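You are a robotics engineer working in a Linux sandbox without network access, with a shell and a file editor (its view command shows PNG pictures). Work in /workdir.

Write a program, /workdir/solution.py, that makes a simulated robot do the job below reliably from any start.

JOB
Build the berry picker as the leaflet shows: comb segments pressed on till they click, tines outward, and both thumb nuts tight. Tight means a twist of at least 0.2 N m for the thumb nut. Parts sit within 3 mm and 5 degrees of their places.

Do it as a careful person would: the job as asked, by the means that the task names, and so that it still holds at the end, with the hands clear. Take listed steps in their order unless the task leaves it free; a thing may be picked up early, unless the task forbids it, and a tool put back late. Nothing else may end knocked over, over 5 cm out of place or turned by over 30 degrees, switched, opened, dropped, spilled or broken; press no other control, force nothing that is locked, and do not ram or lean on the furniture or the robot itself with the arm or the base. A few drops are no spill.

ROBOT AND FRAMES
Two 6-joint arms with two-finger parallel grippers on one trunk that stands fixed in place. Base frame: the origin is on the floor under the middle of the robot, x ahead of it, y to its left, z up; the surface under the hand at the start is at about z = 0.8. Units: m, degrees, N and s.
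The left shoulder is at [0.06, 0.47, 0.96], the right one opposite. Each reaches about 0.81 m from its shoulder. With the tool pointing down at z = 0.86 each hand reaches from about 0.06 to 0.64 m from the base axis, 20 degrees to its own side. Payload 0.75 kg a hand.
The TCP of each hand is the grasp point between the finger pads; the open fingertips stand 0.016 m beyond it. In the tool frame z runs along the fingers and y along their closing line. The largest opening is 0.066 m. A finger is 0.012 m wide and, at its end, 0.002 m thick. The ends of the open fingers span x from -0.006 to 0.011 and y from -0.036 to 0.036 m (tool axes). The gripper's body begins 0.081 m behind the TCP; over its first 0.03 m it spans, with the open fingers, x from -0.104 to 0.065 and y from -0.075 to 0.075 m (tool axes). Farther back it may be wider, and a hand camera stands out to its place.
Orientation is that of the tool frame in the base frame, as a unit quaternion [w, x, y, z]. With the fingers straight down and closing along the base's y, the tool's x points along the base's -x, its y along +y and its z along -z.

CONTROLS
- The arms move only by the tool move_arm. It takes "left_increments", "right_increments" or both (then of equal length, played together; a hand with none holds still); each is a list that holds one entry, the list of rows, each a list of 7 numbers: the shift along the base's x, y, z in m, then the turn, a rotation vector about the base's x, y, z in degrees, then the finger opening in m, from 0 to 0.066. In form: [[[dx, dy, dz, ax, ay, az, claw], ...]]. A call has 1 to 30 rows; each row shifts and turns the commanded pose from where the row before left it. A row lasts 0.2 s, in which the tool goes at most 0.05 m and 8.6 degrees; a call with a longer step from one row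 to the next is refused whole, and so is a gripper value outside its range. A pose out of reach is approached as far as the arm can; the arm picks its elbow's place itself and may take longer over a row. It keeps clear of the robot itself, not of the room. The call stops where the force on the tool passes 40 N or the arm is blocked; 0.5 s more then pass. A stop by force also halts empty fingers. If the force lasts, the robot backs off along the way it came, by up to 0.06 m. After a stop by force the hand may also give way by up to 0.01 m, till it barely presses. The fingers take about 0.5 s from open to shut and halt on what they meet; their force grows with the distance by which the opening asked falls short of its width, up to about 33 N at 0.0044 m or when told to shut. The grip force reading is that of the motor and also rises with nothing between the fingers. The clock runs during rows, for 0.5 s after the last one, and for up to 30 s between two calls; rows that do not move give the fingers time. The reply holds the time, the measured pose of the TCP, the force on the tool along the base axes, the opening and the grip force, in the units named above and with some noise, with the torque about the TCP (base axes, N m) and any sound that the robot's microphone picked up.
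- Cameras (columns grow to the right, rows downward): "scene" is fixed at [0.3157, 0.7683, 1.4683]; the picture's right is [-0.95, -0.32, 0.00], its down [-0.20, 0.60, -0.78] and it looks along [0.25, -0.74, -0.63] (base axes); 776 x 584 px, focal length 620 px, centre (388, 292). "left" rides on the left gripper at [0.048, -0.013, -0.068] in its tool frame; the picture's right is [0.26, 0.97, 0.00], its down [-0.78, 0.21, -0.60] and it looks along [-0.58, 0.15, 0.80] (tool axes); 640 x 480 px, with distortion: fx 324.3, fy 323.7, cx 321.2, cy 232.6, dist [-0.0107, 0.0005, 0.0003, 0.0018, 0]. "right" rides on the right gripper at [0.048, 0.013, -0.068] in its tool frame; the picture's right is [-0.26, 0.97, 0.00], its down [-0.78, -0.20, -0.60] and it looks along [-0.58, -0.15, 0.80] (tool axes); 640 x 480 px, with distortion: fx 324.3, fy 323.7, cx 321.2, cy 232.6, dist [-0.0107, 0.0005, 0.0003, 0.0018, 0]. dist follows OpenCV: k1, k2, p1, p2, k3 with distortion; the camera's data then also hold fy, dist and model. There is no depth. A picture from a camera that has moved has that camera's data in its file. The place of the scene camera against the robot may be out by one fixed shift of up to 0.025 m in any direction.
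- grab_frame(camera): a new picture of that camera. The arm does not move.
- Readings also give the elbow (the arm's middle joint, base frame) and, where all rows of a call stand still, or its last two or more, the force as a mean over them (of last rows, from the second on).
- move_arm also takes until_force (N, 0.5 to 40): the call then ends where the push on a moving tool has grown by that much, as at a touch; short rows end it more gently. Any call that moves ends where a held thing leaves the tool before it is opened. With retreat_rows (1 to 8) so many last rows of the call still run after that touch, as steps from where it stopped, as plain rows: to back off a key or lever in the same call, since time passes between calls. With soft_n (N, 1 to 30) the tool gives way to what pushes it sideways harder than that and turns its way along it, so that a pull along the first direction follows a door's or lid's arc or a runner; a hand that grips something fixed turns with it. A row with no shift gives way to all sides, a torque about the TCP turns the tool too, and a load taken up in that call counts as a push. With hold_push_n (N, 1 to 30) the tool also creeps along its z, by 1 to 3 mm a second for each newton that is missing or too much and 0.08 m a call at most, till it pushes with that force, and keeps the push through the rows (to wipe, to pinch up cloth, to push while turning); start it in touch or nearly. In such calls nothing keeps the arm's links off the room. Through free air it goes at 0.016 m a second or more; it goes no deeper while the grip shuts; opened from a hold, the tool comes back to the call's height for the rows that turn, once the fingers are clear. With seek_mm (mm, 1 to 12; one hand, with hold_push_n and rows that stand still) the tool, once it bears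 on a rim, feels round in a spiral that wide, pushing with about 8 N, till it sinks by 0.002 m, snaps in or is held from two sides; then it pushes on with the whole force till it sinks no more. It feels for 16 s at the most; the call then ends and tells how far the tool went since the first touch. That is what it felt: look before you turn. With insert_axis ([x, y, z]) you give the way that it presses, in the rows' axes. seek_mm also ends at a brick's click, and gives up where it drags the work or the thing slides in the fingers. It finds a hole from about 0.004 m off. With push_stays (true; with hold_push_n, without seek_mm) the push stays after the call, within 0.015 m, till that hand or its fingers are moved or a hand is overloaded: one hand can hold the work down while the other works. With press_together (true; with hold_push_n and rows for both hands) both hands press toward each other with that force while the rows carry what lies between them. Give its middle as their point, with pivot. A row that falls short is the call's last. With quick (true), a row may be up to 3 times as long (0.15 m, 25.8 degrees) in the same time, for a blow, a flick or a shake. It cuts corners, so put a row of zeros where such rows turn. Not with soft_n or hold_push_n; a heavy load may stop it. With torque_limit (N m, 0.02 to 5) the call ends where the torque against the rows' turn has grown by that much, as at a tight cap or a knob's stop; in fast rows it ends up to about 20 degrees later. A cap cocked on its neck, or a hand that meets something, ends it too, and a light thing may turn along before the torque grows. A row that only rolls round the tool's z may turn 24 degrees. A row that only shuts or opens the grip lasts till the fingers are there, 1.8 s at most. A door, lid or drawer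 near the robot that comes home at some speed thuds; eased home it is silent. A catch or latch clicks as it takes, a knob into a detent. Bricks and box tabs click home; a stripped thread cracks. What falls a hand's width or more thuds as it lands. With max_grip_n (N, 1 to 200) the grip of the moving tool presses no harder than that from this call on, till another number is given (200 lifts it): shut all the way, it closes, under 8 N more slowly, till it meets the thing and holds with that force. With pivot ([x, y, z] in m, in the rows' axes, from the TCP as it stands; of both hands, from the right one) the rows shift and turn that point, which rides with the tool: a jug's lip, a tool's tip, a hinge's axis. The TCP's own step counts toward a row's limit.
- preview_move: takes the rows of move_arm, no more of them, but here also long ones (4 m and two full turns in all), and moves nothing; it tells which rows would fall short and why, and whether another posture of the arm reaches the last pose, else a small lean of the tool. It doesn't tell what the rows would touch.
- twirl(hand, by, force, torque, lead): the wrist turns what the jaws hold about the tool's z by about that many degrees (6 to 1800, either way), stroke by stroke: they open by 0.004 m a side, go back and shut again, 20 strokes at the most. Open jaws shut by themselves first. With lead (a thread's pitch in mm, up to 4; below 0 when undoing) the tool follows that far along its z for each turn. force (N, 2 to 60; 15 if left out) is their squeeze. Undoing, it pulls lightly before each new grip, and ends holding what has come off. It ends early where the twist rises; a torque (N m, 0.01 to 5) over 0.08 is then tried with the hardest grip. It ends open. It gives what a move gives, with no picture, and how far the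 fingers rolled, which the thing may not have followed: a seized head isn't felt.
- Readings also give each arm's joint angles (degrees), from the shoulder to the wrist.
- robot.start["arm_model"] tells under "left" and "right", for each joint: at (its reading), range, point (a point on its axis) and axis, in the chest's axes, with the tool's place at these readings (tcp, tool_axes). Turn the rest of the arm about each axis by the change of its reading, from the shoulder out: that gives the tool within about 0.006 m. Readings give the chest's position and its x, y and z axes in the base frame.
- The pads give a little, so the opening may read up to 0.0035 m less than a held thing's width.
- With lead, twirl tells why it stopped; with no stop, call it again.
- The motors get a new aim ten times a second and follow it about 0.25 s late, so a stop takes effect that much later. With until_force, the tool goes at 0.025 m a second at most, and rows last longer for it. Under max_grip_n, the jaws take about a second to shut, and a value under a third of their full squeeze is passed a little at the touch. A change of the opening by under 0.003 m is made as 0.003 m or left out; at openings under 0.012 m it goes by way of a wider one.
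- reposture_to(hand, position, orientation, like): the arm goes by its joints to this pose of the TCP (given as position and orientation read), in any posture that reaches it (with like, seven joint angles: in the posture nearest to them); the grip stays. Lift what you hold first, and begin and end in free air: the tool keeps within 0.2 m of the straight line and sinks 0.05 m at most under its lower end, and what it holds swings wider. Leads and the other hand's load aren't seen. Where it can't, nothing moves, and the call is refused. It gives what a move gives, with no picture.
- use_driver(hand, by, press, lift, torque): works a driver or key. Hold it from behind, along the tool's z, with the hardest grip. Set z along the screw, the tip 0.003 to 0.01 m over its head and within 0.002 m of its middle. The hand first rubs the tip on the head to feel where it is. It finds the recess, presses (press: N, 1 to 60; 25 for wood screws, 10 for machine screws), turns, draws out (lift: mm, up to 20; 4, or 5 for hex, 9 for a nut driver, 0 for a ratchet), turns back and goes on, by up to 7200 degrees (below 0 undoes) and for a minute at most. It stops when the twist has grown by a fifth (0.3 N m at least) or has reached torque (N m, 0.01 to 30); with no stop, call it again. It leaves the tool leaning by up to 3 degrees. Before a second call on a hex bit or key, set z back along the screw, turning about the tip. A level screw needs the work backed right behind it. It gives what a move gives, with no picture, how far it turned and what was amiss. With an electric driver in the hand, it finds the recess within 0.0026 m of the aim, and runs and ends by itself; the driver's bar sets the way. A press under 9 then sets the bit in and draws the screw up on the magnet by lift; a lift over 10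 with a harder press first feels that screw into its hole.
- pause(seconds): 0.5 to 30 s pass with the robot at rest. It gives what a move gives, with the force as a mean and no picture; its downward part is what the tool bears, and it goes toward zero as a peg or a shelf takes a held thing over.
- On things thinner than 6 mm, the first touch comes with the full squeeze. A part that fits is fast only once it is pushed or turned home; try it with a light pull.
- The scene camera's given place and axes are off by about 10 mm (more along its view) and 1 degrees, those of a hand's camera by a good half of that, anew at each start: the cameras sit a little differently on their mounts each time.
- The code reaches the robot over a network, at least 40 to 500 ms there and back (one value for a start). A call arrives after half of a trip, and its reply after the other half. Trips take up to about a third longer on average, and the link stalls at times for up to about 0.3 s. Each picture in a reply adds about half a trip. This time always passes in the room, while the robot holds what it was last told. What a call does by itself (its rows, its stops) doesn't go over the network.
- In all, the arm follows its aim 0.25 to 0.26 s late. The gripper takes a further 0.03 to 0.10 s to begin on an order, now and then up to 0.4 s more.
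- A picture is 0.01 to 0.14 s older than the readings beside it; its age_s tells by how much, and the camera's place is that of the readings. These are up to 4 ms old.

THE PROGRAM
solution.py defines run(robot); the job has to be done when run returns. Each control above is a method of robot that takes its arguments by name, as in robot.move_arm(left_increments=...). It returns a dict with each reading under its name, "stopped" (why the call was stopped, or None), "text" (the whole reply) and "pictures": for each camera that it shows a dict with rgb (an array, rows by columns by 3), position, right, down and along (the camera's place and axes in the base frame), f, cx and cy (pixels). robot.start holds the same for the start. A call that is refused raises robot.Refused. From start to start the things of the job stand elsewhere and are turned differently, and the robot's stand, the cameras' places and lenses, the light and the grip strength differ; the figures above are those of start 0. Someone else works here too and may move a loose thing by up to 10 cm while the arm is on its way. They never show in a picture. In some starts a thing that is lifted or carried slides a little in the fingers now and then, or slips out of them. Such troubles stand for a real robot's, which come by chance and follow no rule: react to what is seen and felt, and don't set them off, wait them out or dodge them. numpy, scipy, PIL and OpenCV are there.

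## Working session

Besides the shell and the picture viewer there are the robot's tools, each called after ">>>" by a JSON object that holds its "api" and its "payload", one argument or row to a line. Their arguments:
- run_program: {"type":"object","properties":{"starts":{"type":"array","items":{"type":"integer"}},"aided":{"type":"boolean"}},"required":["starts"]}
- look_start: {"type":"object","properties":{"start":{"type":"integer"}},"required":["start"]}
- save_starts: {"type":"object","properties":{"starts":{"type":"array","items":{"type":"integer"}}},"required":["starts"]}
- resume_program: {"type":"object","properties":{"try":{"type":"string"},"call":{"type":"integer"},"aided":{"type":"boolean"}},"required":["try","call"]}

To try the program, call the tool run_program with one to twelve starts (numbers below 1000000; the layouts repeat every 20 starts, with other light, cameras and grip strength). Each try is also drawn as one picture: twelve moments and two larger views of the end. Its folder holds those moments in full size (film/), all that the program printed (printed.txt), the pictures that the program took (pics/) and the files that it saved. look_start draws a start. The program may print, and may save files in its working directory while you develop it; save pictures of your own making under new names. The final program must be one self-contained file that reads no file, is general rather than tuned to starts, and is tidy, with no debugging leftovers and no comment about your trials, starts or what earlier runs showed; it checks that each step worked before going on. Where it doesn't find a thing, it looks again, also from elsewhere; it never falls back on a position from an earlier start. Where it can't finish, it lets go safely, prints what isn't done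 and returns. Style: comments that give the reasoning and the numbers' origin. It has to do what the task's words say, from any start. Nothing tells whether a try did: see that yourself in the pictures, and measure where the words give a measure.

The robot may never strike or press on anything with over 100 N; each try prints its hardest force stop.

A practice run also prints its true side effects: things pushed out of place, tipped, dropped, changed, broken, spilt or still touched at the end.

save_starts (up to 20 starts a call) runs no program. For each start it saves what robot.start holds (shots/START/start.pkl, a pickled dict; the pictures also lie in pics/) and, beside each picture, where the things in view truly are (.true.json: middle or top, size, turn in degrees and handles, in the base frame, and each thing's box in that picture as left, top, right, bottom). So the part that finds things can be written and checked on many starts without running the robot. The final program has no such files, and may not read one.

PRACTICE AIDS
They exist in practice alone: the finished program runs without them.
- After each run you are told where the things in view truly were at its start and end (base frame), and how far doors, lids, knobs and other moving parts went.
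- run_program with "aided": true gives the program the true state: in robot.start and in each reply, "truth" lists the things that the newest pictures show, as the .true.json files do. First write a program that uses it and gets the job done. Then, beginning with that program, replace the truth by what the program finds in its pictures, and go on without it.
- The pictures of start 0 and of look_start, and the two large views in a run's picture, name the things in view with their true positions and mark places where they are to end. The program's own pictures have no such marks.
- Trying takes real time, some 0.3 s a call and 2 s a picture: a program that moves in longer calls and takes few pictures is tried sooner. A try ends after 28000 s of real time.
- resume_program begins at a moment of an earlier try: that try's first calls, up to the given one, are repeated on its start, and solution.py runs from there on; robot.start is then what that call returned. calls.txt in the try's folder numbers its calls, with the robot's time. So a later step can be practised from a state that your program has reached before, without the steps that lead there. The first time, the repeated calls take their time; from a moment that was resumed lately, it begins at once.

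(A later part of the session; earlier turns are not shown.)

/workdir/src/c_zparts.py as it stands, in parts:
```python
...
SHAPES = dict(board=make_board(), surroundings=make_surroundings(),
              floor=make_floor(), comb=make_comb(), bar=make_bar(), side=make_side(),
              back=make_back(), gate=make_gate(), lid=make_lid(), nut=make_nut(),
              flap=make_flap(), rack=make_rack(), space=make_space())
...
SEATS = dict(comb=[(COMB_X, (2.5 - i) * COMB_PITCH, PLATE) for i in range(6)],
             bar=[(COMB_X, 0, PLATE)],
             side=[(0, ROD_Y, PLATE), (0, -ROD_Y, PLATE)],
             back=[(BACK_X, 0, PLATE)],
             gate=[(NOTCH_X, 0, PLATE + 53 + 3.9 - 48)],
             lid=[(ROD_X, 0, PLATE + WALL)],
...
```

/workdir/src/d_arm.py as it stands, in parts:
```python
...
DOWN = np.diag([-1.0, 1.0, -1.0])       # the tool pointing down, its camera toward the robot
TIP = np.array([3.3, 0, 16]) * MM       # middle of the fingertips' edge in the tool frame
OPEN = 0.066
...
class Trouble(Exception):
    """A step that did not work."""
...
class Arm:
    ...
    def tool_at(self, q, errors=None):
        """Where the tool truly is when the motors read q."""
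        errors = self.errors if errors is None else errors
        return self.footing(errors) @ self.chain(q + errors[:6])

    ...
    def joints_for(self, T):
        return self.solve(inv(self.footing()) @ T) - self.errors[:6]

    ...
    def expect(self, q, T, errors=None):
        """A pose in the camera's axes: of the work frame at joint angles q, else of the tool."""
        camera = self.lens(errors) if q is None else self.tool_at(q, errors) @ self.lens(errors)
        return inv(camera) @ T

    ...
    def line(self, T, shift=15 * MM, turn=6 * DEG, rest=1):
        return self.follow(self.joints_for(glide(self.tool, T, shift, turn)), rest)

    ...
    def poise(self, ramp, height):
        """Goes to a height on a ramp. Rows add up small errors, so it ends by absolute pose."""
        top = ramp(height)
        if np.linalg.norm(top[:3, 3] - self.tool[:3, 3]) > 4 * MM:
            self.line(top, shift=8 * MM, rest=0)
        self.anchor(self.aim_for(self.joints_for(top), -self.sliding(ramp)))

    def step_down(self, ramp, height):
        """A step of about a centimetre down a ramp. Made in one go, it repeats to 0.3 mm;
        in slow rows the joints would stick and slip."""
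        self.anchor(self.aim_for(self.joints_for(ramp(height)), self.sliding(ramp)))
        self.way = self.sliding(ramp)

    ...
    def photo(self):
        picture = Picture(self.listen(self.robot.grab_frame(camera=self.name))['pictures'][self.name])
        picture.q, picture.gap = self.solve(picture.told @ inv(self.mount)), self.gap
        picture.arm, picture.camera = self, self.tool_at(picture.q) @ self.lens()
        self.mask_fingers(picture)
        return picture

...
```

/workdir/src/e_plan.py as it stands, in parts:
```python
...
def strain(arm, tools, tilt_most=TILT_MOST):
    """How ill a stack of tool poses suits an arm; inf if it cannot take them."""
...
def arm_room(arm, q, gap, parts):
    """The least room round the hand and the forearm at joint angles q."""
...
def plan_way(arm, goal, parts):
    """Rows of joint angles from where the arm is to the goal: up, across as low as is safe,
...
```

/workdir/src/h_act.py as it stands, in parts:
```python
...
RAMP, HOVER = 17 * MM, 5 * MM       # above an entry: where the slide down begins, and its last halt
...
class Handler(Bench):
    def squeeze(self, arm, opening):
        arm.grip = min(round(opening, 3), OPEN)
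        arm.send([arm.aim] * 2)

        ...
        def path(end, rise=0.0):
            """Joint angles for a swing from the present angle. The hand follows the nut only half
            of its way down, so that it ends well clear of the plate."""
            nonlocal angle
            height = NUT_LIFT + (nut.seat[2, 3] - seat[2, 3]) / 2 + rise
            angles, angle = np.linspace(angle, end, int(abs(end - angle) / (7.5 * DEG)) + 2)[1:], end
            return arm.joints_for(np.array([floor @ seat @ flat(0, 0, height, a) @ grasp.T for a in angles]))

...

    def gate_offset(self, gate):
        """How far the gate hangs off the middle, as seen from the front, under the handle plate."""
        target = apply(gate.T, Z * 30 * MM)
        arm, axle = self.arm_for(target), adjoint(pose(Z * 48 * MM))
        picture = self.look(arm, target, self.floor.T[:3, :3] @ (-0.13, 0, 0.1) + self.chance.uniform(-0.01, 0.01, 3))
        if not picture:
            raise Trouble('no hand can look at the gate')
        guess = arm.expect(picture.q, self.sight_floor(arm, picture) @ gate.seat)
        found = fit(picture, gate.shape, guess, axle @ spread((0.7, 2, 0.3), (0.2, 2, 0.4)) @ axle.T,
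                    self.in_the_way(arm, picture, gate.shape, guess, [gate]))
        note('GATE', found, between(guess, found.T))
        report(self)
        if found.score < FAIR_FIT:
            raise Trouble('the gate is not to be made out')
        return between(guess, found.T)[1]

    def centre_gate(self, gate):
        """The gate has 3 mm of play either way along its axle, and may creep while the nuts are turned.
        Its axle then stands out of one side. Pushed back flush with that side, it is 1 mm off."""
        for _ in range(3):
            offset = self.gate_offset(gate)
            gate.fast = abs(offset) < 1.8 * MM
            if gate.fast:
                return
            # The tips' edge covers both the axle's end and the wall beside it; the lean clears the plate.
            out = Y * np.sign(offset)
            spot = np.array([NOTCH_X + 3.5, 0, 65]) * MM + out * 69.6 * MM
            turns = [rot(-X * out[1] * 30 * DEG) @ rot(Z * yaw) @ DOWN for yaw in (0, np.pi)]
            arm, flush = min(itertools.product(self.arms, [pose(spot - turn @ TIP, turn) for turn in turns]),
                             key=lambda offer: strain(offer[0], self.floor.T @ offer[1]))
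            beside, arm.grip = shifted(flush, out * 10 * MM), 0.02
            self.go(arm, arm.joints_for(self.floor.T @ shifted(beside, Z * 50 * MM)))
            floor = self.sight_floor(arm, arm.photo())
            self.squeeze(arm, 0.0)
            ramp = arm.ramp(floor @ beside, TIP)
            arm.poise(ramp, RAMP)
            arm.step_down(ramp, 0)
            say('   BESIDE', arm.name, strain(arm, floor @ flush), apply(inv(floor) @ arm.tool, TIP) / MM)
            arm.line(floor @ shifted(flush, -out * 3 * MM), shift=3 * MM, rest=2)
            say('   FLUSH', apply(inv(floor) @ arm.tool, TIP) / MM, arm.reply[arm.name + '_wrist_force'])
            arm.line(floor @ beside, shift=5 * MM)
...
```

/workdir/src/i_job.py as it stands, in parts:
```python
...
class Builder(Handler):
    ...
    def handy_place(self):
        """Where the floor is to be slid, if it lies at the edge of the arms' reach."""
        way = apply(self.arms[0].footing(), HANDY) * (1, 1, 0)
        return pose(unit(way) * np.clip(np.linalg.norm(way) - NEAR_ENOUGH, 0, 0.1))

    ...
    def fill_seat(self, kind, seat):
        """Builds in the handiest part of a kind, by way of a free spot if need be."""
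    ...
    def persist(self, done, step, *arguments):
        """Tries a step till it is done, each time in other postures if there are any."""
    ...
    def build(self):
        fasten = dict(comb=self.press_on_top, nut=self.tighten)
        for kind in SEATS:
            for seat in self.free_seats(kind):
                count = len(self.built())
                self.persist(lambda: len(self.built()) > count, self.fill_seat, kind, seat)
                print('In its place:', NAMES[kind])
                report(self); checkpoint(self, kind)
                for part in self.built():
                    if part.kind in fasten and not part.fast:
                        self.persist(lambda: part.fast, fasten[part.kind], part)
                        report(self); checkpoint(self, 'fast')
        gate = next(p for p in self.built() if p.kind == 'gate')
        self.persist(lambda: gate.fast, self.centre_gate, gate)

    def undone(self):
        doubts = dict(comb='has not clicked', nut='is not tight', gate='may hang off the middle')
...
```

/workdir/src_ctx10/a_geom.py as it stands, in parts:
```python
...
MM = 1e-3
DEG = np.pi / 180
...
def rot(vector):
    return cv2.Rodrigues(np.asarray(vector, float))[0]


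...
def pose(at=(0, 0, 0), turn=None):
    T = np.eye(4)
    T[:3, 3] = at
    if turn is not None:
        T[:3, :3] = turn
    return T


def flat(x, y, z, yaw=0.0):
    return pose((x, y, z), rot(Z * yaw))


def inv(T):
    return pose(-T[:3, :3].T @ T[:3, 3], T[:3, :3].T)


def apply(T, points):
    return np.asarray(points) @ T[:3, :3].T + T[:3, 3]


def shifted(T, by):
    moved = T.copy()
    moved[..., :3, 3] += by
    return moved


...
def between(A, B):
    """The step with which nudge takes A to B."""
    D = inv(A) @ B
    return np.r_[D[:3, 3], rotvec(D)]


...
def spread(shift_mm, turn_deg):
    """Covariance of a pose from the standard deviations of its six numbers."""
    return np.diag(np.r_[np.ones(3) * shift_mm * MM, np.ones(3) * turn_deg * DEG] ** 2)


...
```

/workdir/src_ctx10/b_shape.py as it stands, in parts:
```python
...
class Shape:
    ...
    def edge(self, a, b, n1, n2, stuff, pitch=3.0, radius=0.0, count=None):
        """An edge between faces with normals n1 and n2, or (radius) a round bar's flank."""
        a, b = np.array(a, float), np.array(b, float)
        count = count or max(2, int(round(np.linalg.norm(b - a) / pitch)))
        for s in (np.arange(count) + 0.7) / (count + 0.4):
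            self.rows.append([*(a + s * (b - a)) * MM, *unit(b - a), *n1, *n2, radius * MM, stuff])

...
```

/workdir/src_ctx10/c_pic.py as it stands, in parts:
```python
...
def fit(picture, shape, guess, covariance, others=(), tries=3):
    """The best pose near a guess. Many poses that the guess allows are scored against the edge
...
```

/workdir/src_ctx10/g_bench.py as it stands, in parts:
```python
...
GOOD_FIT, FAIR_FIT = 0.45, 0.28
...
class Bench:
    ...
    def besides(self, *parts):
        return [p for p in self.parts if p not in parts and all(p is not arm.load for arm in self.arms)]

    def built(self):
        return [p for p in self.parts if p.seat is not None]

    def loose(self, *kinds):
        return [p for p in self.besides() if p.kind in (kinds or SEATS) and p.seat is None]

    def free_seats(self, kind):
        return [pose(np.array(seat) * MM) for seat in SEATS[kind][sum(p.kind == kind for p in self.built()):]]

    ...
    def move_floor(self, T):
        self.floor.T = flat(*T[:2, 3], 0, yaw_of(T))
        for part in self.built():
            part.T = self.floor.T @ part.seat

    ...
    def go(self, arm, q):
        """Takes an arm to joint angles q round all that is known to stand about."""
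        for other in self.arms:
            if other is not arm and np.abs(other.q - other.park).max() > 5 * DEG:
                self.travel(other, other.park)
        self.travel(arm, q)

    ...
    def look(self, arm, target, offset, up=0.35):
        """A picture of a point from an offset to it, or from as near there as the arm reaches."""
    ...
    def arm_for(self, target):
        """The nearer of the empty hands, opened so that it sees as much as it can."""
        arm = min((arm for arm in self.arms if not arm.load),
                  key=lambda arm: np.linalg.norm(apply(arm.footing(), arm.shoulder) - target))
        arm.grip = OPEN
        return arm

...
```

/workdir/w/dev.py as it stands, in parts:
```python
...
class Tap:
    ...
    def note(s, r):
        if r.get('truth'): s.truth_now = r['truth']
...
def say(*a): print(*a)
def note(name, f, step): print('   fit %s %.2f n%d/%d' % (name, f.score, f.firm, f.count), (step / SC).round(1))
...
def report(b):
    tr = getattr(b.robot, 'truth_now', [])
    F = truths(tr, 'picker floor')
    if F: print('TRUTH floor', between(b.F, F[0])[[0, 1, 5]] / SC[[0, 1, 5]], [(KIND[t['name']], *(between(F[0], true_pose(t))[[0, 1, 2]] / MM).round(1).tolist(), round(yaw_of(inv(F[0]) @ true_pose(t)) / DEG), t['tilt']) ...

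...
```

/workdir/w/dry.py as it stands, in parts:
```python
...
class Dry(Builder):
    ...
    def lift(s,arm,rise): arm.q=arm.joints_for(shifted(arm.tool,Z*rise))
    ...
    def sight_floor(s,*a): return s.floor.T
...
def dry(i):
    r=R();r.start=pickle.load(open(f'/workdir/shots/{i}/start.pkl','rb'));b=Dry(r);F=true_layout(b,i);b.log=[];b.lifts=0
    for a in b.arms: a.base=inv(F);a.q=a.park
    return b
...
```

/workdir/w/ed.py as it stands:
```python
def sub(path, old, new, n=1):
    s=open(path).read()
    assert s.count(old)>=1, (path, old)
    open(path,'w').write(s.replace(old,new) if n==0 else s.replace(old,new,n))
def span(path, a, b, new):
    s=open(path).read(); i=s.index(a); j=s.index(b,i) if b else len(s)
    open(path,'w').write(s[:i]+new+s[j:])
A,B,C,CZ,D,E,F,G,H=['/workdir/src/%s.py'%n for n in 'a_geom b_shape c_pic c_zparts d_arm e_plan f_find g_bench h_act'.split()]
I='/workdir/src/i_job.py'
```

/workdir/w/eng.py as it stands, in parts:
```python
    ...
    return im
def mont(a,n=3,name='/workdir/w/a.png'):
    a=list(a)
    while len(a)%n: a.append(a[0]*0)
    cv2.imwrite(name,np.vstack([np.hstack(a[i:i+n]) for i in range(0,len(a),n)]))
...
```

```bash
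cd /workdir && cat > /tmp/e4.py <<'E'
import sys; sys.path.insert(0,'/workdir/w')
from ed import *
span(H, "    def gate_offset(self, gate):", None, '''    def gate_offset(self, gate):
        """How far the gate hangs off the middle, as seen from the front, under the handle plate."""
        target = apply(gate.T, Z * 30 * MM)
        arm, eye = self.arm_for(target), self.floor.T[:3, :3] @ (-0.13, 0, 0.1)
        picture = self.look(arm, target, eye + self.chance.uniform(-0.01, 0.01, 3))
        if not picture:
            raise Trouble('no hand can look at the gate')
        guess = arm.expect(picture.q, self.sight_floor(arm, picture) @ gate.seat)
        found = fit(picture, SHAPES['flap'], guess, spread((1.2, 2, 0.1), (0.2, 1, 0.3)))
        note('GATE', found, between(guess, found.T))
        report(self)
        if found.score < GOOD_FIT:
            raise Trouble('the gate is not to be made out')
        return between(guess, found.T)[1]

    def centre_gate(self, gate):
        """The gate has over 3 mm of play either way along its axle, and creeps while the nuts are turned.
        A corner of the shut fingertips then pushes the axle's end back into its notch."""
        for attempt in range(4):
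            offset = self.gate_offset(gate)
            if abs(offset) < 1.8 * MM:
                gate.fast = True
                return print('The gate hangs %.1f mm off the middle.' % abs(offset / MM))
            out = Y * np.sign(offset)
            end = apply(gate.seat, (Z * 48.5 + out * (67 - 0.5 * attempt)) * MM)
            turn = rot(-X * out[1] * 45 * DEG) @ rot(-Z * out[1] * 90 * DEG) @ DOWN
            corner = TIP - X * 5 * MM
            home = pose(end - turn @ corner, turn)
            arm = min(self.arms, key=lambda arm: strain(arm, self.floor.T @ home))
            beside, arm.grip = shifted(home, out * 12 * MM), OPEN
            self.go(arm, arm.joints_for(self.floor.T @ shifted(beside, out * 20 * MM + Z * 40 * MM)))
            floor = self.sight_floor(arm, arm.photo())
            self.squeeze(arm, 0.0)
            ramp = arm.ramp(floor @ beside, corner)
            arm.poise(ramp, RAMP)
            arm.step_down(ramp, 0)
            say('   BESIDE', arm.name, apply(inv(floor) @ arm.tool, corner) / MM)
            arm.line(floor @ home, shift=3 * MM, rest=2)
            say('   FLUSH', apply(inv(floor) @ arm.tool, corner) / MM, arm.reply[arm.name + '_wrist_force'])
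            arm.line(floor @ beside, shift=5 * MM)
            self.lift(arm, 50 * MM)
        raise Trouble('the gate hangs off the middle')
''')
sub(I, """        self.persist(lambda: gate.fast, self.centre_gate, gate)
""", """        self.persist(lambda: gate.fast, self.centre_gate, gate)
        self.robot.pause(seconds=30)    # the gate goes on swinging for a while
""")
E
python /tmp/e4.py; cat > w/t60.py <<'E'
from dry import *
for i in (0,1,2,5,6,7,12,14,15):
    b=dry(i); b.move_floor(b.handy_place()@flat(.015,np.random.uniform(-.02,.02),0,np.random.uniform(-8,8)*DEG))
    for k in SEATS:
        for p,s in zip(b.loose(k),b.free_seats(k)): p.seat=s;p.T=b.floor.T@s
    gate=[p for p in b.built() if p.kind=='gate'][0]; o=[i]
    for sg in (1,-1):
        out=Y*sg; end = apply(gate.seat, (Z * 48.5 + out * 67) * MM)
        turn = rot(-X * out[1] * 45 * DEG) @ rot(-Z * out[1] * 90 * DEG) @ DOWN
        corner = TIP - X * 5 * MM; T=b.floor.T@pose(end - turn @ corner, turn)
        arm = min(b.arms, key=lambda arm: strain(arm, T)); arm.grip=OPEN
        o+=[arm.name,(arm.joints_for(T)/DEG).round().astype(int).tolist(),round(float(strain(arm,T)),1),round(arm_room(arm,arm.joints_for(T),0.0,b.besides(gate))/MM,1),round(min(arm_room(arm,arm.joints_for(shifted(T,out*.012+Z*h)),0.0,b.besides()) for h in (0,.01,.02,.03))/MM,1),round(arm_room(arm,arm.joints_for(shifted(T,out*.032+Z*.04)),OPEN,b.besides())/MM,1), plan_way(arm,arm.joints_for(shifted(T,out*.032+Z*.04)),b.besides()) is not None]
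    print(*o)
print(turn, apply(inv(b.floor.T)@T,[TIP-X*5*MM,TIP+X*5*MM])/MM)
E
cd w && python t60.py; cat > t63.py <<'E'
from dry import *
class D2(Dry):
    def travel(s,arm,q):
        way=plan_way(arm,q,s.besides())
        if way is None: s.log.append('NOWAY')
        elif arm.load:
            P=np.array([apply(arm.tool_at(x)@arm.hold,arm.load.shape.middle*(arm.load.kind!='comb')) for x in [arm.q]+way]); s.edge.append((arm.load.kind,round((P[:,0].min()+.19)/MM),round((P[0,0]+.19)/MM),round((P[-1,0]+.19)/MM),round(P[:,2].max()/MM)))
        arm.q=q
for i in map(int,sys.argv[1].split(',')):
    b=dry(i);b.__class__=D2;b.edge=[]
    for kind in SEATS:
        for seat in b.free_seats(kind):
            try: b.fill_seat(kind,seat)
            except Trouble as e:
                b.log.append('!!%s!!'%e)
                for a in b.arms: a.load=None
    print(i,b.lifts,' '.join(b.log),'\n     ',[e for e in b.edge if e[1]<65],flush=True)
E
(python t63.py 0,1,5,6 > /tmp/a.txt & python t63.py 10,14,15,4 > /tmp/b.txt; wait); cat /tmp/a.txt /tmp/b.txt | tr -d "'"
```

```text
0 left [34, 29, 92, 56, 47, -96] 4.2 1.1 10.0 20.0 True right [35, 24, 101, 60, 39, -95] 4.2 1.1 9.6 20.0 True
1 left [43, 31, 90, 55, 35, -81] 4.2 1.1 9.9 20.0 True right [26, 24, 102, 57, 52, -106] 4.2 1.1 9.5 20.0 True
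2 left [38, 28, 95, 58, 41, -92] 4.2 1.1 10.0 20.0 True right [32, 24, 103, 60, 44, -100] 4.2 1.1 9.6 20.0 True
5 left [43, 30, 92, 55, 33, -80] 4.2 1.1 9.9 20.0 True right [26, 26, 98, 56, 54, -106] 4.2 1.1 9.5 20.0 True
6 left [36, 18, 112, 66, 35, -99] 4.2 1.1 9.9 20.0 True right [38, 29, 93, 56, 46, -95] 4.2 1.1 9.5 20.0 True
7 left [34, 28, 95, 57, 49, -98] 4.2 1.1 9.9 20.0 True right [38, 23, 103, 62, 36, -93] 4.2 1.1 9.5 20.0 True
12 left [39, 27, 97, 58, 35, -87] 4.2 1.1 9.9 20.0 True right [30, 29, 93, 55, 53, -101] 4.2 1.1 9.5 20.0 True
14 left [43, 30, 92, 56, 36, -84] 4.2 1.1 10.0 20.0 True right [28, 22, 106, 60, 48, -106] 4.2 1.1 9.6 20.0 True
15 left [37, 21, 107, 64, 34, -95] 4.2 1.1 9.9 20.0 True right [35, 30, 91, 55, 50, -97] 4.2 1.1 9.5 20.0 True
[[-0.   -1.    0.  ]
 [-0.71  0.    0.71]
 [-0.71  0.   -0.71]] [[-30.   -67.    66.4 ]
 [-30.   -74.07  59.33]]
0 15 cmL0 [drag 43] cmL1 cmL1 cmL1 cmL1 !!no hand can look there!! brR0 sdL1 sdL0> sdR2 bcR1> bcL3 gtR1 ldR2 ntR3 ntR1 
      [(comb, 24, 24, 96, 90), (comb, 49, 49, 96, 100), (side, 60, 270, 60, 112), (side, 48, 60, 150, 143), (back, 61, 75, 187, 159), (nut, 10, 10, 162, 167)]
1 18 ntR0> cmR0 cmR5 [drag 53] cmL2 cmR2 cmL0> cmR1 cmL0> cmR1 brR0 sdL2 sdL1> sdR1 bcR2 gtR0 ldR0 ntR1 ntR0 
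      [(side, 63, 75, 146, 142), (nut, 40, 40, 157, 148)]
5 19 cmR0 cmL6 [drag 97] cmL1 cmL3 cmL0> cmR1 cmL8> cmR1 brR0 sdL2 sdL3> sdR2 gtR0 [drag 35] bcR3 gtR0 ldR1 ntR1 ntL1> ntR2 
      [(comb, 51, 51, 136, 86), (comb, 40, 118, 47, 88), (comb, 42, 45, 47, 105), (comb, 30, 181, 30, 112), (comb, 22, 30, 47, 87), (comb, 30, 165, 30, 139), (comb, 22, 30, 47, 87), (bar, 47, 191, 47, 113), (side, 60, 270, 60, 134), (side, 48, 60, 101, 142), (lid, 60, 60, 112, 137), (nut, 30, 189, 30, 100), (nut, 10, 30, 112, 173)]
6 16 cmL0 [drag 43] cmL1 cmL1 cmL1 cmL1 cmL0> cmL1 brR0 sdL0 sdL5 bcR0> bcL1 gtR1 ldR3 ntL1 ntR0 
      [(comb, 14, 14, 136, 88), (back, 45, 320, 45, 138), (back, 37, 45, 209, 159)]
10 17 ntR0> cmL0 [drag 43] cmL1 cmL1 cmL1 cmR3 cmL4 brR0 sdL1 sdL0> sdR2 bcR1> bcL3 gtR1 ldR2 ntR3 ntR0 
      [(side, 60, 270, 60, 112), (side, 48, 60, 150, 143), (back, 45, 320, 45, 135), (back, 33, 45, 187, 159), (nut, 27, 27, 162, 159)]
14 16 cmR0 cmR1 [drag 87] cmL2 cmR2 cmL3 cmL0> cmR1 brR0 sdL3 sdL2> sdR0 bcR1 gtR0 ldR0 ntR1 ntR0 
      [(comb, 29, 29, 81, 115), (side, 63, 75, 135, 142), (nut, 15, 15, 146, 169), (nut, 35, 35, 146, 124)]
15 17 brR1> ntR0> cmL0 [drag 72] cmL1 cmL1 cmL1 cmL1 cmL1 brR0 sdL0 sdL7 bcR3> bcL2 gtR1 ldR3 ntR4 ntR0 
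      [(comb, 16, 16, 136, 89), (back, 42, 320, 60, 184), (back, 60, 60, 176, 159)]
4 18 ntL0> cmL0 cmL1 cmL1 cmL2 cmL0> cmR1 cmL1> cmR1 brR0 sdL1 sdL0> sdR0 bcR3 gtR0 ldR1 ntL1 ntR0 
      [(comb, 24, 24, 136, 106), (nut, 12, 12, 202, 123)]
```

```bash
cd /workdir && ls && wc -l src/*
```

```text
pics
runs
shots
solution.py
src
src_ctx10
src_ctx6
src_ctx8a
src_ctx9a
start0
w
    99 src/a_geom.py
   155 src/b_shape.py
   205 src/c_pic.py
   214 src/c_zparts.py
   352 src/d_arm.py
   355 src/e_plan.py
   138 src/f_find.py
   410 src/g_bench.py
   431 src/h_act.py
   226 src/i_job.py
     9 src/y_head.txt
    12 src/z_run.py
  2606 total
```

```bash
cd /workdir && cat src/e_plan.py
```

```text
# ---------------------------------------------------------------------------
# Planning: which hand takes a part how, and which way it goes.
# ---------------------------------------------------------------------------
class Part:
    def __init__(self, kind, T):
        self.kind, self.shape, self.T = kind, SHAPES[kind], T
        self.seat = None        # its pose on the floor, once it is built in
        self.lost = False       # whether it has to be searched for
        self.turns = 0.0        # how far a nut has been screwed on
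        self.fast = False       # whether a comb has clicked, a nut is tight, or the gate hangs true


# Places to pinch, in mm: the closing axis, the width there, a point midway between the pads,
# how far the fingertips reach past that point, and a price for being off the part's middle.
# The tips stay above a comb's tines and above the bar's underside, where the combs will be.
PINCHES = dict(
    comb=[(X, 22, (0, 0, 12.5), 5, 0), (Y, 17, (0, 0, 9), 5, 0.3)],
    bar=[(X, 19.6, (0, y, 25), 4, (y / 40) ** 2) for y in (-40, -20, 0, 20, 40)],
    side=[(Y, 13, (x, 0, z), 10, ((x - 5) / 45) ** 2) for x, z in ((-45, 43), (-12, 51), (0, 51), (28, 51))],
    back=[(X, 12, (0, y, 51), 10, (y / 35) ** 2) for y in (-30, -15, 0, 15, 30)],
    gate=[(X, 7.8, (0, y, 48), 12, (y / 35) ** 2) for y in (-30, -15, 0, 15, 30)],
    lid=[(Y, 22, (x, 0, 41.5), 10, (x / 25) ** 2) for x in (-20, 0, 20)],
    nut=[(X, 26, (0, 0, 10), 6, 0)])
# More of them, for parts that have fallen over.
LOW_PINCHES = dict(
    comb=[(Z, 18, (0, 0, 9), 8, 0)],
    bar=[(X, 19.6, (0, 0, 22), 4, 1), (Z, 9, (0, 0, 23.5), 7, 0)],
    side=[(Z, WALL, (x, 0, 31), 4, ((x - 5) / 20) ** 2) for x in (-10, 3, 25)] + [(Y, 13, (5, 0, 14), 10, 2)],
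    back=[(Z, WALL, (0, y, 31), 4, (y / 20) ** 2) for y in (-18, 0, 18)],
    gate=[(Z, 51.9, (0, y, 26), 0.5, (y / 20) ** 2) for y in (-20, 0, 20)],
    nut=[(X, 26, (0, 0, 10), 4, 2)])
ELBOW_LEAST = 29 * DEG      # any straighter, and the elbow no longer follows its aim
TILT_MOST = 50 * DEG        # any more, and the camera or the bracket meets the board
STOPOVER_RISE = 0.03
TRAVEL_HEIGHT = 0.08        # over all that may lie about unseen; the racks' walls end at 68 mm


class Grasp:
    """A way to hold a part: the tool's pose in the part's frame."""

    def __init__(self, axis, width, point, depth, price, lean):
        along = rot(axis * lean * DEG) @ (X if axis[2] else -Z)
        turn = np.c_[np.cross(axis, along), axis, along]
        depth -= 4 * abs(np.sin(lean * DEG))   # the tips' edge is 10 mm long, so its corner dips in a lean
        self.T = pose(np.array(point) * MM + along * depth * MM - turn @ TIP, turn)
        self.point, self.width, self.price, self.lean = np.array(point) * MM, width * MM, price, lean
        self.opening = min(round(self.width + 14 * MM, 3), OPEN)


@functools.lru_cache(None)
def grasps_of(kind):
    """All grasps in which the hand does not run into the part itself."""
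    grasps = [Grasp(side * axis, *figures, lean) for axis, *figures in PINCHES[kind] + LOW_PINCHES.get(kind, [])
              for side in (-1, 1) for lean in (*range(-45, 46, 5), *range(60, 301, 15))]
    return [g for g in grasps if clearance(make_hand(g.opening), g.T, SHAPES[kind], np.eye(4)) > 1 * MM]


def strain(arm, tools, tilt_most=TILT_MOST):
    """How ill a stack of tool poses suits an arm; inf if it cannot take them."""
    q = arm.joints_for(tools)
    tilt = np.arccos(np.clip(-tools[..., 2, 2], -1, 1))
    low = np.array([-100 * DEG, -60 * DEG, ELBOW_LEAST, -100 * DEG, 15 * DEG, -168 * DEG])
    high = np.array([100, 66, 145, 100, 121, 168]) * DEG
    cost = (tilt / (22 * DEG)) ** 2 + (np.maximum(50 * DEG - q[..., 2], 0) / (14 * DEG)) ** 2
    cost = cost + (np.maximum(q[..., 2] - 130 * DEG, 0) / (4 * DEG)) ** 2     # folded, the hand nears the trunk
    for posture in arm.shunned:
        cost = cost + 2.5 * np.exp(-(((q - posture) / (30 * DEG)) ** 2).sum(-1))
    return np.where(((q > low) & (q < high)).all(-1) & (tilt < tilt_most), cost, np.inf)


def room(shape, T, parts):
    return min([clearance(shape, T, part.shape, part.T) for part in parts] + [20 * MM])


def arm_room(arm, q, gap, parts):
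    """The least room round the hand and the forearm at joint angles q."""
    tool, elbow, wrist = arm.chain(q + arm.errors[:6], joints=True)
    footing = arm.footing()
    forearm = apply(footing, np.linspace(elbow, wrist, 8))
    tall = [p.shape.distance(apply(inv(p.T), forearm), 0.1) - 35 * MM for p in parts if p.kind == 'surroundings']
    return min([room(make_hand(gap), footing @ tool, parts), *tall])


class Station:
    """A pose in which a part is picked up or put down, and the poses on its way down to it."""

    def __init__(self, kind, T, parts, way=None):
        self.kind, self.T, self.parts = kind, T, parts
        way = way or [shifted(T, Z * STOPOVER_RISE)]
        self.way = np.array([*way, *glide(way[-1], shifted(T, Z * 10 * MM), 30 * MM)])
        self.known = {}

    def strains(self, arm):
        """For each grasp and each twin pose of the part."""
        holds = twins(self.kind)[None] @ np.array([g.T for g in grasps_of(self.kind)])[:, None]
        return np.max([strain(arm, T @ holds) for T in (self.T, *self.way[:-1:2])], axis=0)

    def best(self, arm, grasp, strains):
        """The least cost of a grasp here, tight places counted in, and the part's twin pose for it."""
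        if (arm, grasp) not in self.known:
            best = np.inf, None
            for i in np.argsort(strains):
                if strains[i] >= best[0]:
                    break
                twin = twins(self.kind)[i]
                cost = strains[i] + self.tightness(arm, grasp.opening, twin @ grasp.T)
                if cost < best[0]:
                    best = cost, self.T @ twin
            self.known[arm, grasp] = best
        return self.known[arm, grasp]

    def tightness(self, arm, opening, hold):
        # The fingertips come near the board and the neighbours by design; the rest of the hand
        # is judged on the way down as well, where it wants more room.
        low = arm_room(arm, arm.joints_for(self.T @ hold), opening, self.parts)
        if low < 0.3 * MM:
            return np.inf
        high = min(arm_room(arm, q, opening, self.parts) for q in arm.joints_for(self.way @ hold))
        return np.inf if high < 2.5 * MM else 0.3 * soft(low, 3 * MM, 0) + 2 * soft(high, 9 * MM, 2 * MM)


class Anywhere:
    """Stands in for a station of which only the way that the part lies is known."""

    def __init__(self, kind, quarters):
        self.kind, self.rests = kind, [rest for rest in rests_of(kind) if rest.quarters == quarters]

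    def strains(self, arm):
        ups = np.vstack([(rest.T @ twins(self.kind))[:, 2, :3] for rest in self.rests])
        return np.where(np.array([-g.T[:3, 2] for g in grasps_of(self.kind)]) @ ups.T > np.cos(TILT_MOST), 0, np.inf)

    def best(self, arm, grasp, strains):
        return strains.min(), None


def way_in(kind, T, rider=np.eye(4)):
    """The poses on a part's way to its seat at T, or those of what rides with it."""
    return [T @ flat(x * MM, 0, z * MM, yaw * DEG) @ rider for x, z, yaw in WAYS_IN[kind]]


class Carry:
    """One hand takes a part from one pose to another."""

    def __init__(self, arm, grasp, start, end, cost):
        self.arm, self.grasp, self.start, self.end, self.cost = arm, grasp, start, end, cost
        self.seat = None        # the end in the floor's frame, if the part is built in there


def plan_carry(arms, start, end, limit=np.inf):
    """The cheapest carry from one station to another, or None."""
    grasps, offers, best = grasps_of(start.kind), [], None
    for arm in arms:
        a, b = start.strains(arm), end.strains(arm)
        hopes = a.min(1) + b.min(1) + [g.price for g in grasps]
        offers += [(hopes[i], arm, grasps[i], a[i], b[i]) for i in np.flatnonzero(hopes < limit)]
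    for hope, arm, grasp, a, b in sorted(offers, key=lambda offer: offer[0]):
        if hope >= limit:
            break
        at_end, end_pose = end.best(arm, grasp, b)
        if at_end < limit:
            at_start, start_pose = start.best(arm, grasp, a)
            if at_start + at_end + grasp.price < limit:
                limit = at_start + at_end + grasp.price
                best = Carry(arm, grasp, start_pose, end_pose, limit)
    return best


def varied_grasps(arms, station):
    """For each arm and each lean the cheapest grasp that suits a station, as (cost, arm, grasp)."""
    grasps, found = grasps_of(station.kind), {}
    for arm in arms:
        strains = station.strains(arm)
        hopes = strains.min(1) + [g.price for g in grasps]
        for i in np.argsort(hopes)[:np.isfinite(hopes).sum()]:
            key = arm, *grasps[i].T[:3, 1:3].round(2).ravel()
            if key not in found and (grasps[i].lean % 10 == 0 or grasps[i].lean % 45 == 0):
                cost = station.best(arm, grasps[i], strains[i])[0] + grasps[i].price
                if cost < np.inf:
                    found[key] = cost, arm, grasps[i]
    return list(found.values())


def free_spots(rest, board, parts):
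    """Free poses all over the board for a part that lies in a given way. Each has a price for
    being near other things, or near the front, where the table ends with the board."""
    shape, cell, half = rest.shape, 2 * MM, SHAPES['board'].high[:2]
    free = np.ones((2 * half / cell).astype(int), np.uint8)
    for part in parts:
        if part.kind != 'board':
            for corners in part.shape.corners:
                cells = (apply(inv(board) @ part.T, corners)[:, :2] + half) / cell
                cv2.fillConvexPoly(free, cv2.convexHull(np.round(cells[:, ::-1]).astype(np.int32)), 0)
    distance = cv2.distanceTransform(free, cv2.DIST_L2, 5) * cell
    spots = np.array([flat(x, y, 0, yaw) for yaw in np.arange(0, 2 * np.pi, 20 * DEG)
                      for x in np.arange(-0.195, 0.15, 0.015) for y in np.arange(-0.3, 0.31, 0.015)])
    footprint = np.array(list(itertools.product(*[np.linspace(low, high, int((high - low) / 0.012) + 2)
                                                  for low, high in zip(shape.low[:2], shape.high[:2])])))
    points = np.swapaxes(spots[:, :2, :2] @ footprint.T, 1, 2) + spots[:, None, :2, 3]
    on_board = (np.abs(points) < half - 4 * MM).all((1, 2))
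    cells = ((points[on_board] + half) / cell).astype(int)
    spots, rooms = spots[on_board], distance[cells[..., 0], cells[..., 1]].min(1)
    prices = 1.5 * soft(rooms, 30 * MM, 12 * MM) + soft(spots[:, 0, 3] + half[0], 80 * MM, 20 * MM)
    return board @ spots[rooms > 12 * MM] @ rest.T, prices[rooms > 12 * MM]


def plan_stopover(arms, start, end, board, keep_off, limit=np.inf, rest=None):
    """A carry to a free spot on the board from which a second carry gets to the end station
    (if there is one). Returns the cost of both and the first carry."""
    spots, extras = free_spots(rest or rests_of(start.kind)[0], board, [*start.parts, *keep_off])
    hopes = extras = extras + 1.5 * np.linalg.norm(spots[:, :3, 3] - start.T[:3, 3], axis=1)
    for station in (start, end) if end else (start,):
        hopes = hopes + np.min([cost + strain(arm, shifted(spots @ grasp.T, Z * STOPOVER_RISE))
                                for cost, arm, grasp in varied_grasps(arms, station)]
                               + [np.full(len(spots), np.inf)], axis=0)
    best = None
    for tried, i in enumerate(np.argsort(hopes)[:80]):
        if hopes[i] >= limit or (best and tried >= 10):
            break
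        stop = Station(start.kind, spots[i], start.parts)
        first = plan_carry(arms, start, stop, limit - extras[i])
        second = first and end and plan_carry(arms, stop, end, limit - extras[i] - first.cost)
        if first and (second or not end):
            limit, best = extras[i] + first.cost + (second.cost if end else 0), first
    return limit, best


def plan_righting(arms, start, board, keep_off):
    """A carry that turns a fallen part a quarter toward upright: the hand takes it leaning one way
    and puts it down leaning the other. Failing that, a carry to where this can be done."""
    quarters = rest_of(start).quarters
    for left in (quarters - 1, quarters):
        onward = Anywhere(start.kind, left - 1) if left else None
        limit, best = np.inf, None
        for rest in rests_of(start.kind):
            if rest.quarters == left and (not onward or onward.rests):
                limit, carry = plan_stopover(arms, start, onward, board, keep_off, limit, rest)
                best = carry or best
        if best:
            return best
    return None


def plan_touch(arms, points, parts):
    """How the shut fingertips get at some points from above: an arm, the tool's pose at the first
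    point, and the end of the tips' edge that touches."""
    offers = []
    for heading, lean in itertools.product(range(0, 360, 30), range(-45, 46, 15)):
        turn = rot(Z * heading * DEG) @ DOWN @ rot(Y * lean * DEG)
        corner = TIP - X * 5 * MM * np.sign(round(turn[2, 0], 2))
        tools = np.array([pose(point + Z * rise - turn @ corner, turn) for rise in (0, STOPOVER_RISE) for point in points])
        offers += [(strain(arm, tools).max(), arm, tools, corner) for arm in arms]
    for cost, arm, tools, corner in sorted(offers, key=lambda offer: offer[0]):
        if cost < np.inf and min(arm_room(arm, q, 0.0, parts) for q in arm.joints_for(tools)) > 2 * MM:
            return arm, tools[0], corner
    raise Trouble('no fingertip gets there')


NUT_OPENING = 0.042


def plan_strokes(arms, T, parts):
    """How to turn a nut at T: an arm, a grasp, and the first and last angle of a clockwise stroke.

    An upright tool seldom reaches that far, so the hand leans and swings round the rod."""
    angles, best, plan = -np.arange(48) * 15 * DEG, np.inf, None
    for arm, grasp in itertools.product(arms, [g for g in grasps_of('nut') if g.T[0, 1] > 0 and not g.price]):
        tools = np.array([T @ flat(0, 0, 0, angle) @ grasp.T for angle in angles])
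        costs, q = strain(arm, tools), arm.joints_for(tools)
        for i in np.flatnonzero(costs[:24] < best):
            costs[[i, i + 24]] += np.interp(arm_room(arm, q[i], NUT_OPENING, parts) / MM, (1.9, 2, 5), (1e3, 3, 0))
        for first, count in itertools.product(range(24), range(3, 13)):
            span = slice(first, first + count + 1)
            cost = costs[span].max() + 24 / count
            if cost < min(best, 1e3) and np.abs(np.diff(q[span], axis=0)).max() < 40 * DEG:
                best, plan = cost, (arm, grasp, angles[first], angles[first + count])
    return plan


def viewpoint(arm, target, eye, parts, up):
    """Joint angles with the camera at eye and the target in its picture, or None.
    up is how far above the picture's middle, in focal lengths; the fingertips are at about 0.2."""
    lens, ray = arm.lens(), unit(target - eye)
    square = Rotation.align_vectors([ray], [lens[:3, :3] @ unit(np.array([0, -up, 1]))])[0].as_matrix()
    turns = [rot(ray * roll) @ square for roll in np.arange(0, 360, 10) * DEG]
    tools = np.array([pose(eye - turn @ lens[:3, 3], turn) for turn in turns])
    q = arm.joints_for(tools)
    costs = strain(arm, tools, 75 * DEG) + ((q - arm.q) ** 2).sum(1) / 4
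    for i in np.argsort(costs)[:np.isfinite(costs).sum()]:
        if arm_room(arm, q[i], OPEN, parts) > 15 * MM:
            return q[i]
    return None


def raised(arm, q, height):
    """Joint angles with the tool at least that high, drawn in and tilted as far as the reach demands."""
    T = arm.tool_at(q)
    if T[2, 3] >= height:
        return q
    T[2, 3] = height
    inward = unit((apply(arm.footing(), arm.shoulder) - T[:3, 3]) * (1, 1, 0))
    while arm.joints_for(T)[2] < min(q[2], 45 * DEG) - 0.1 * DEG:
        T = shifted(T, inward * 4 * MM)
    q = arm.joints_for(T)
    q[4] = min(q[4], PITCH_MOST - 2 * DEG)
    return q


def plan_way(arm, goal, parts):
    """Rows of joint angles from where the arm is to the goal: up, across as low as is safe,
    and down. None if there is no such way."""
    gap = round(max(arm.gap, arm.grip), 3)
    riders = [(make_hand(gap), np.eye(4))] + ([(arm.load.shape, arm.hold)] if arm.load else [])
    corners = np.vstack([apply(T, shape.hull) for shape, T in riders])

    def room_at(q):
        tool = arm.tool_at(q)
        return min([arm_room(arm, q, gap, parts)] + [room(shape, tool @ T, parts) for shape, T in riders[1:]])

    ends = [(apply(arm.tool_at(q), corners), room_at(q)) for q in (arm.q, goal)]

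    def is_clear(rows):
        for q in [q for a, b in zip(rows, rows[1:]) for q in ((a + b) / 2, b)]:
            points = apply(arm.tool_at(q), corners)
            aside = [np.linalg.norm((points - there)[:, :2], axis=1).max() for there, _ in ends]
            # Near its ends a way need not have more room than they have.
            wanted = min(12 * MM, *[least - 1 * MM + 0.1 * far for far, (_, least) in zip(aside, ends)]) - slack
            if (min(aside) > 60 * MM and points[:, 2].min() < TRAVEL_HEIGHT) or room_at(q) < wanted:
                return False
        return True

    def straight(a, b):
        return [] if a is b else list(arm.joints_for(glide(arm.tool_at(a), arm.tool_at(b), 30 * MM)))

    def climb(q, height):
        """Straight up if it can; else first back along the fingers, or aslant to some side."""
        T = arm.tool_at(q)
        if T[2, 3] >= height:
            return [q]
        ways = [Z, -T[:3, 2], *[Z + rot(Z * angle * DEG) @ X * 0.4 for angle in range(0, 360, 45)]]
        for via in [q] + [arm.joints_for(shifted(T, way * min(length, height - T[2, 3])))
                          for length in (0.05, 0.12) for way in ways]:
            if via[2] >= min(q[2], ELBOW_LEAST):
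                rows = [q] + straight(q, via) + straight(via, raised(arm, via, height))
                if is_clear(rows):
                    return rows
        return None

    for slack, height in itertools.product((0, 3 * MM), (0, *np.arange(0.06, 0.37, 0.025))):
        up = climb(arm.q, height)
        down = up and climb(goal, height)
        if down and is_clear([up[-1]] + joint_line(up[-1], down[-1])):
            # The arm lags a quarter of a second, so it waits at the corners.
            return up[1:] + up[1:][-1:] + joint_line(up[-1], down[-1]) + down[::-1] * (len(down) > 1)
    return None
```

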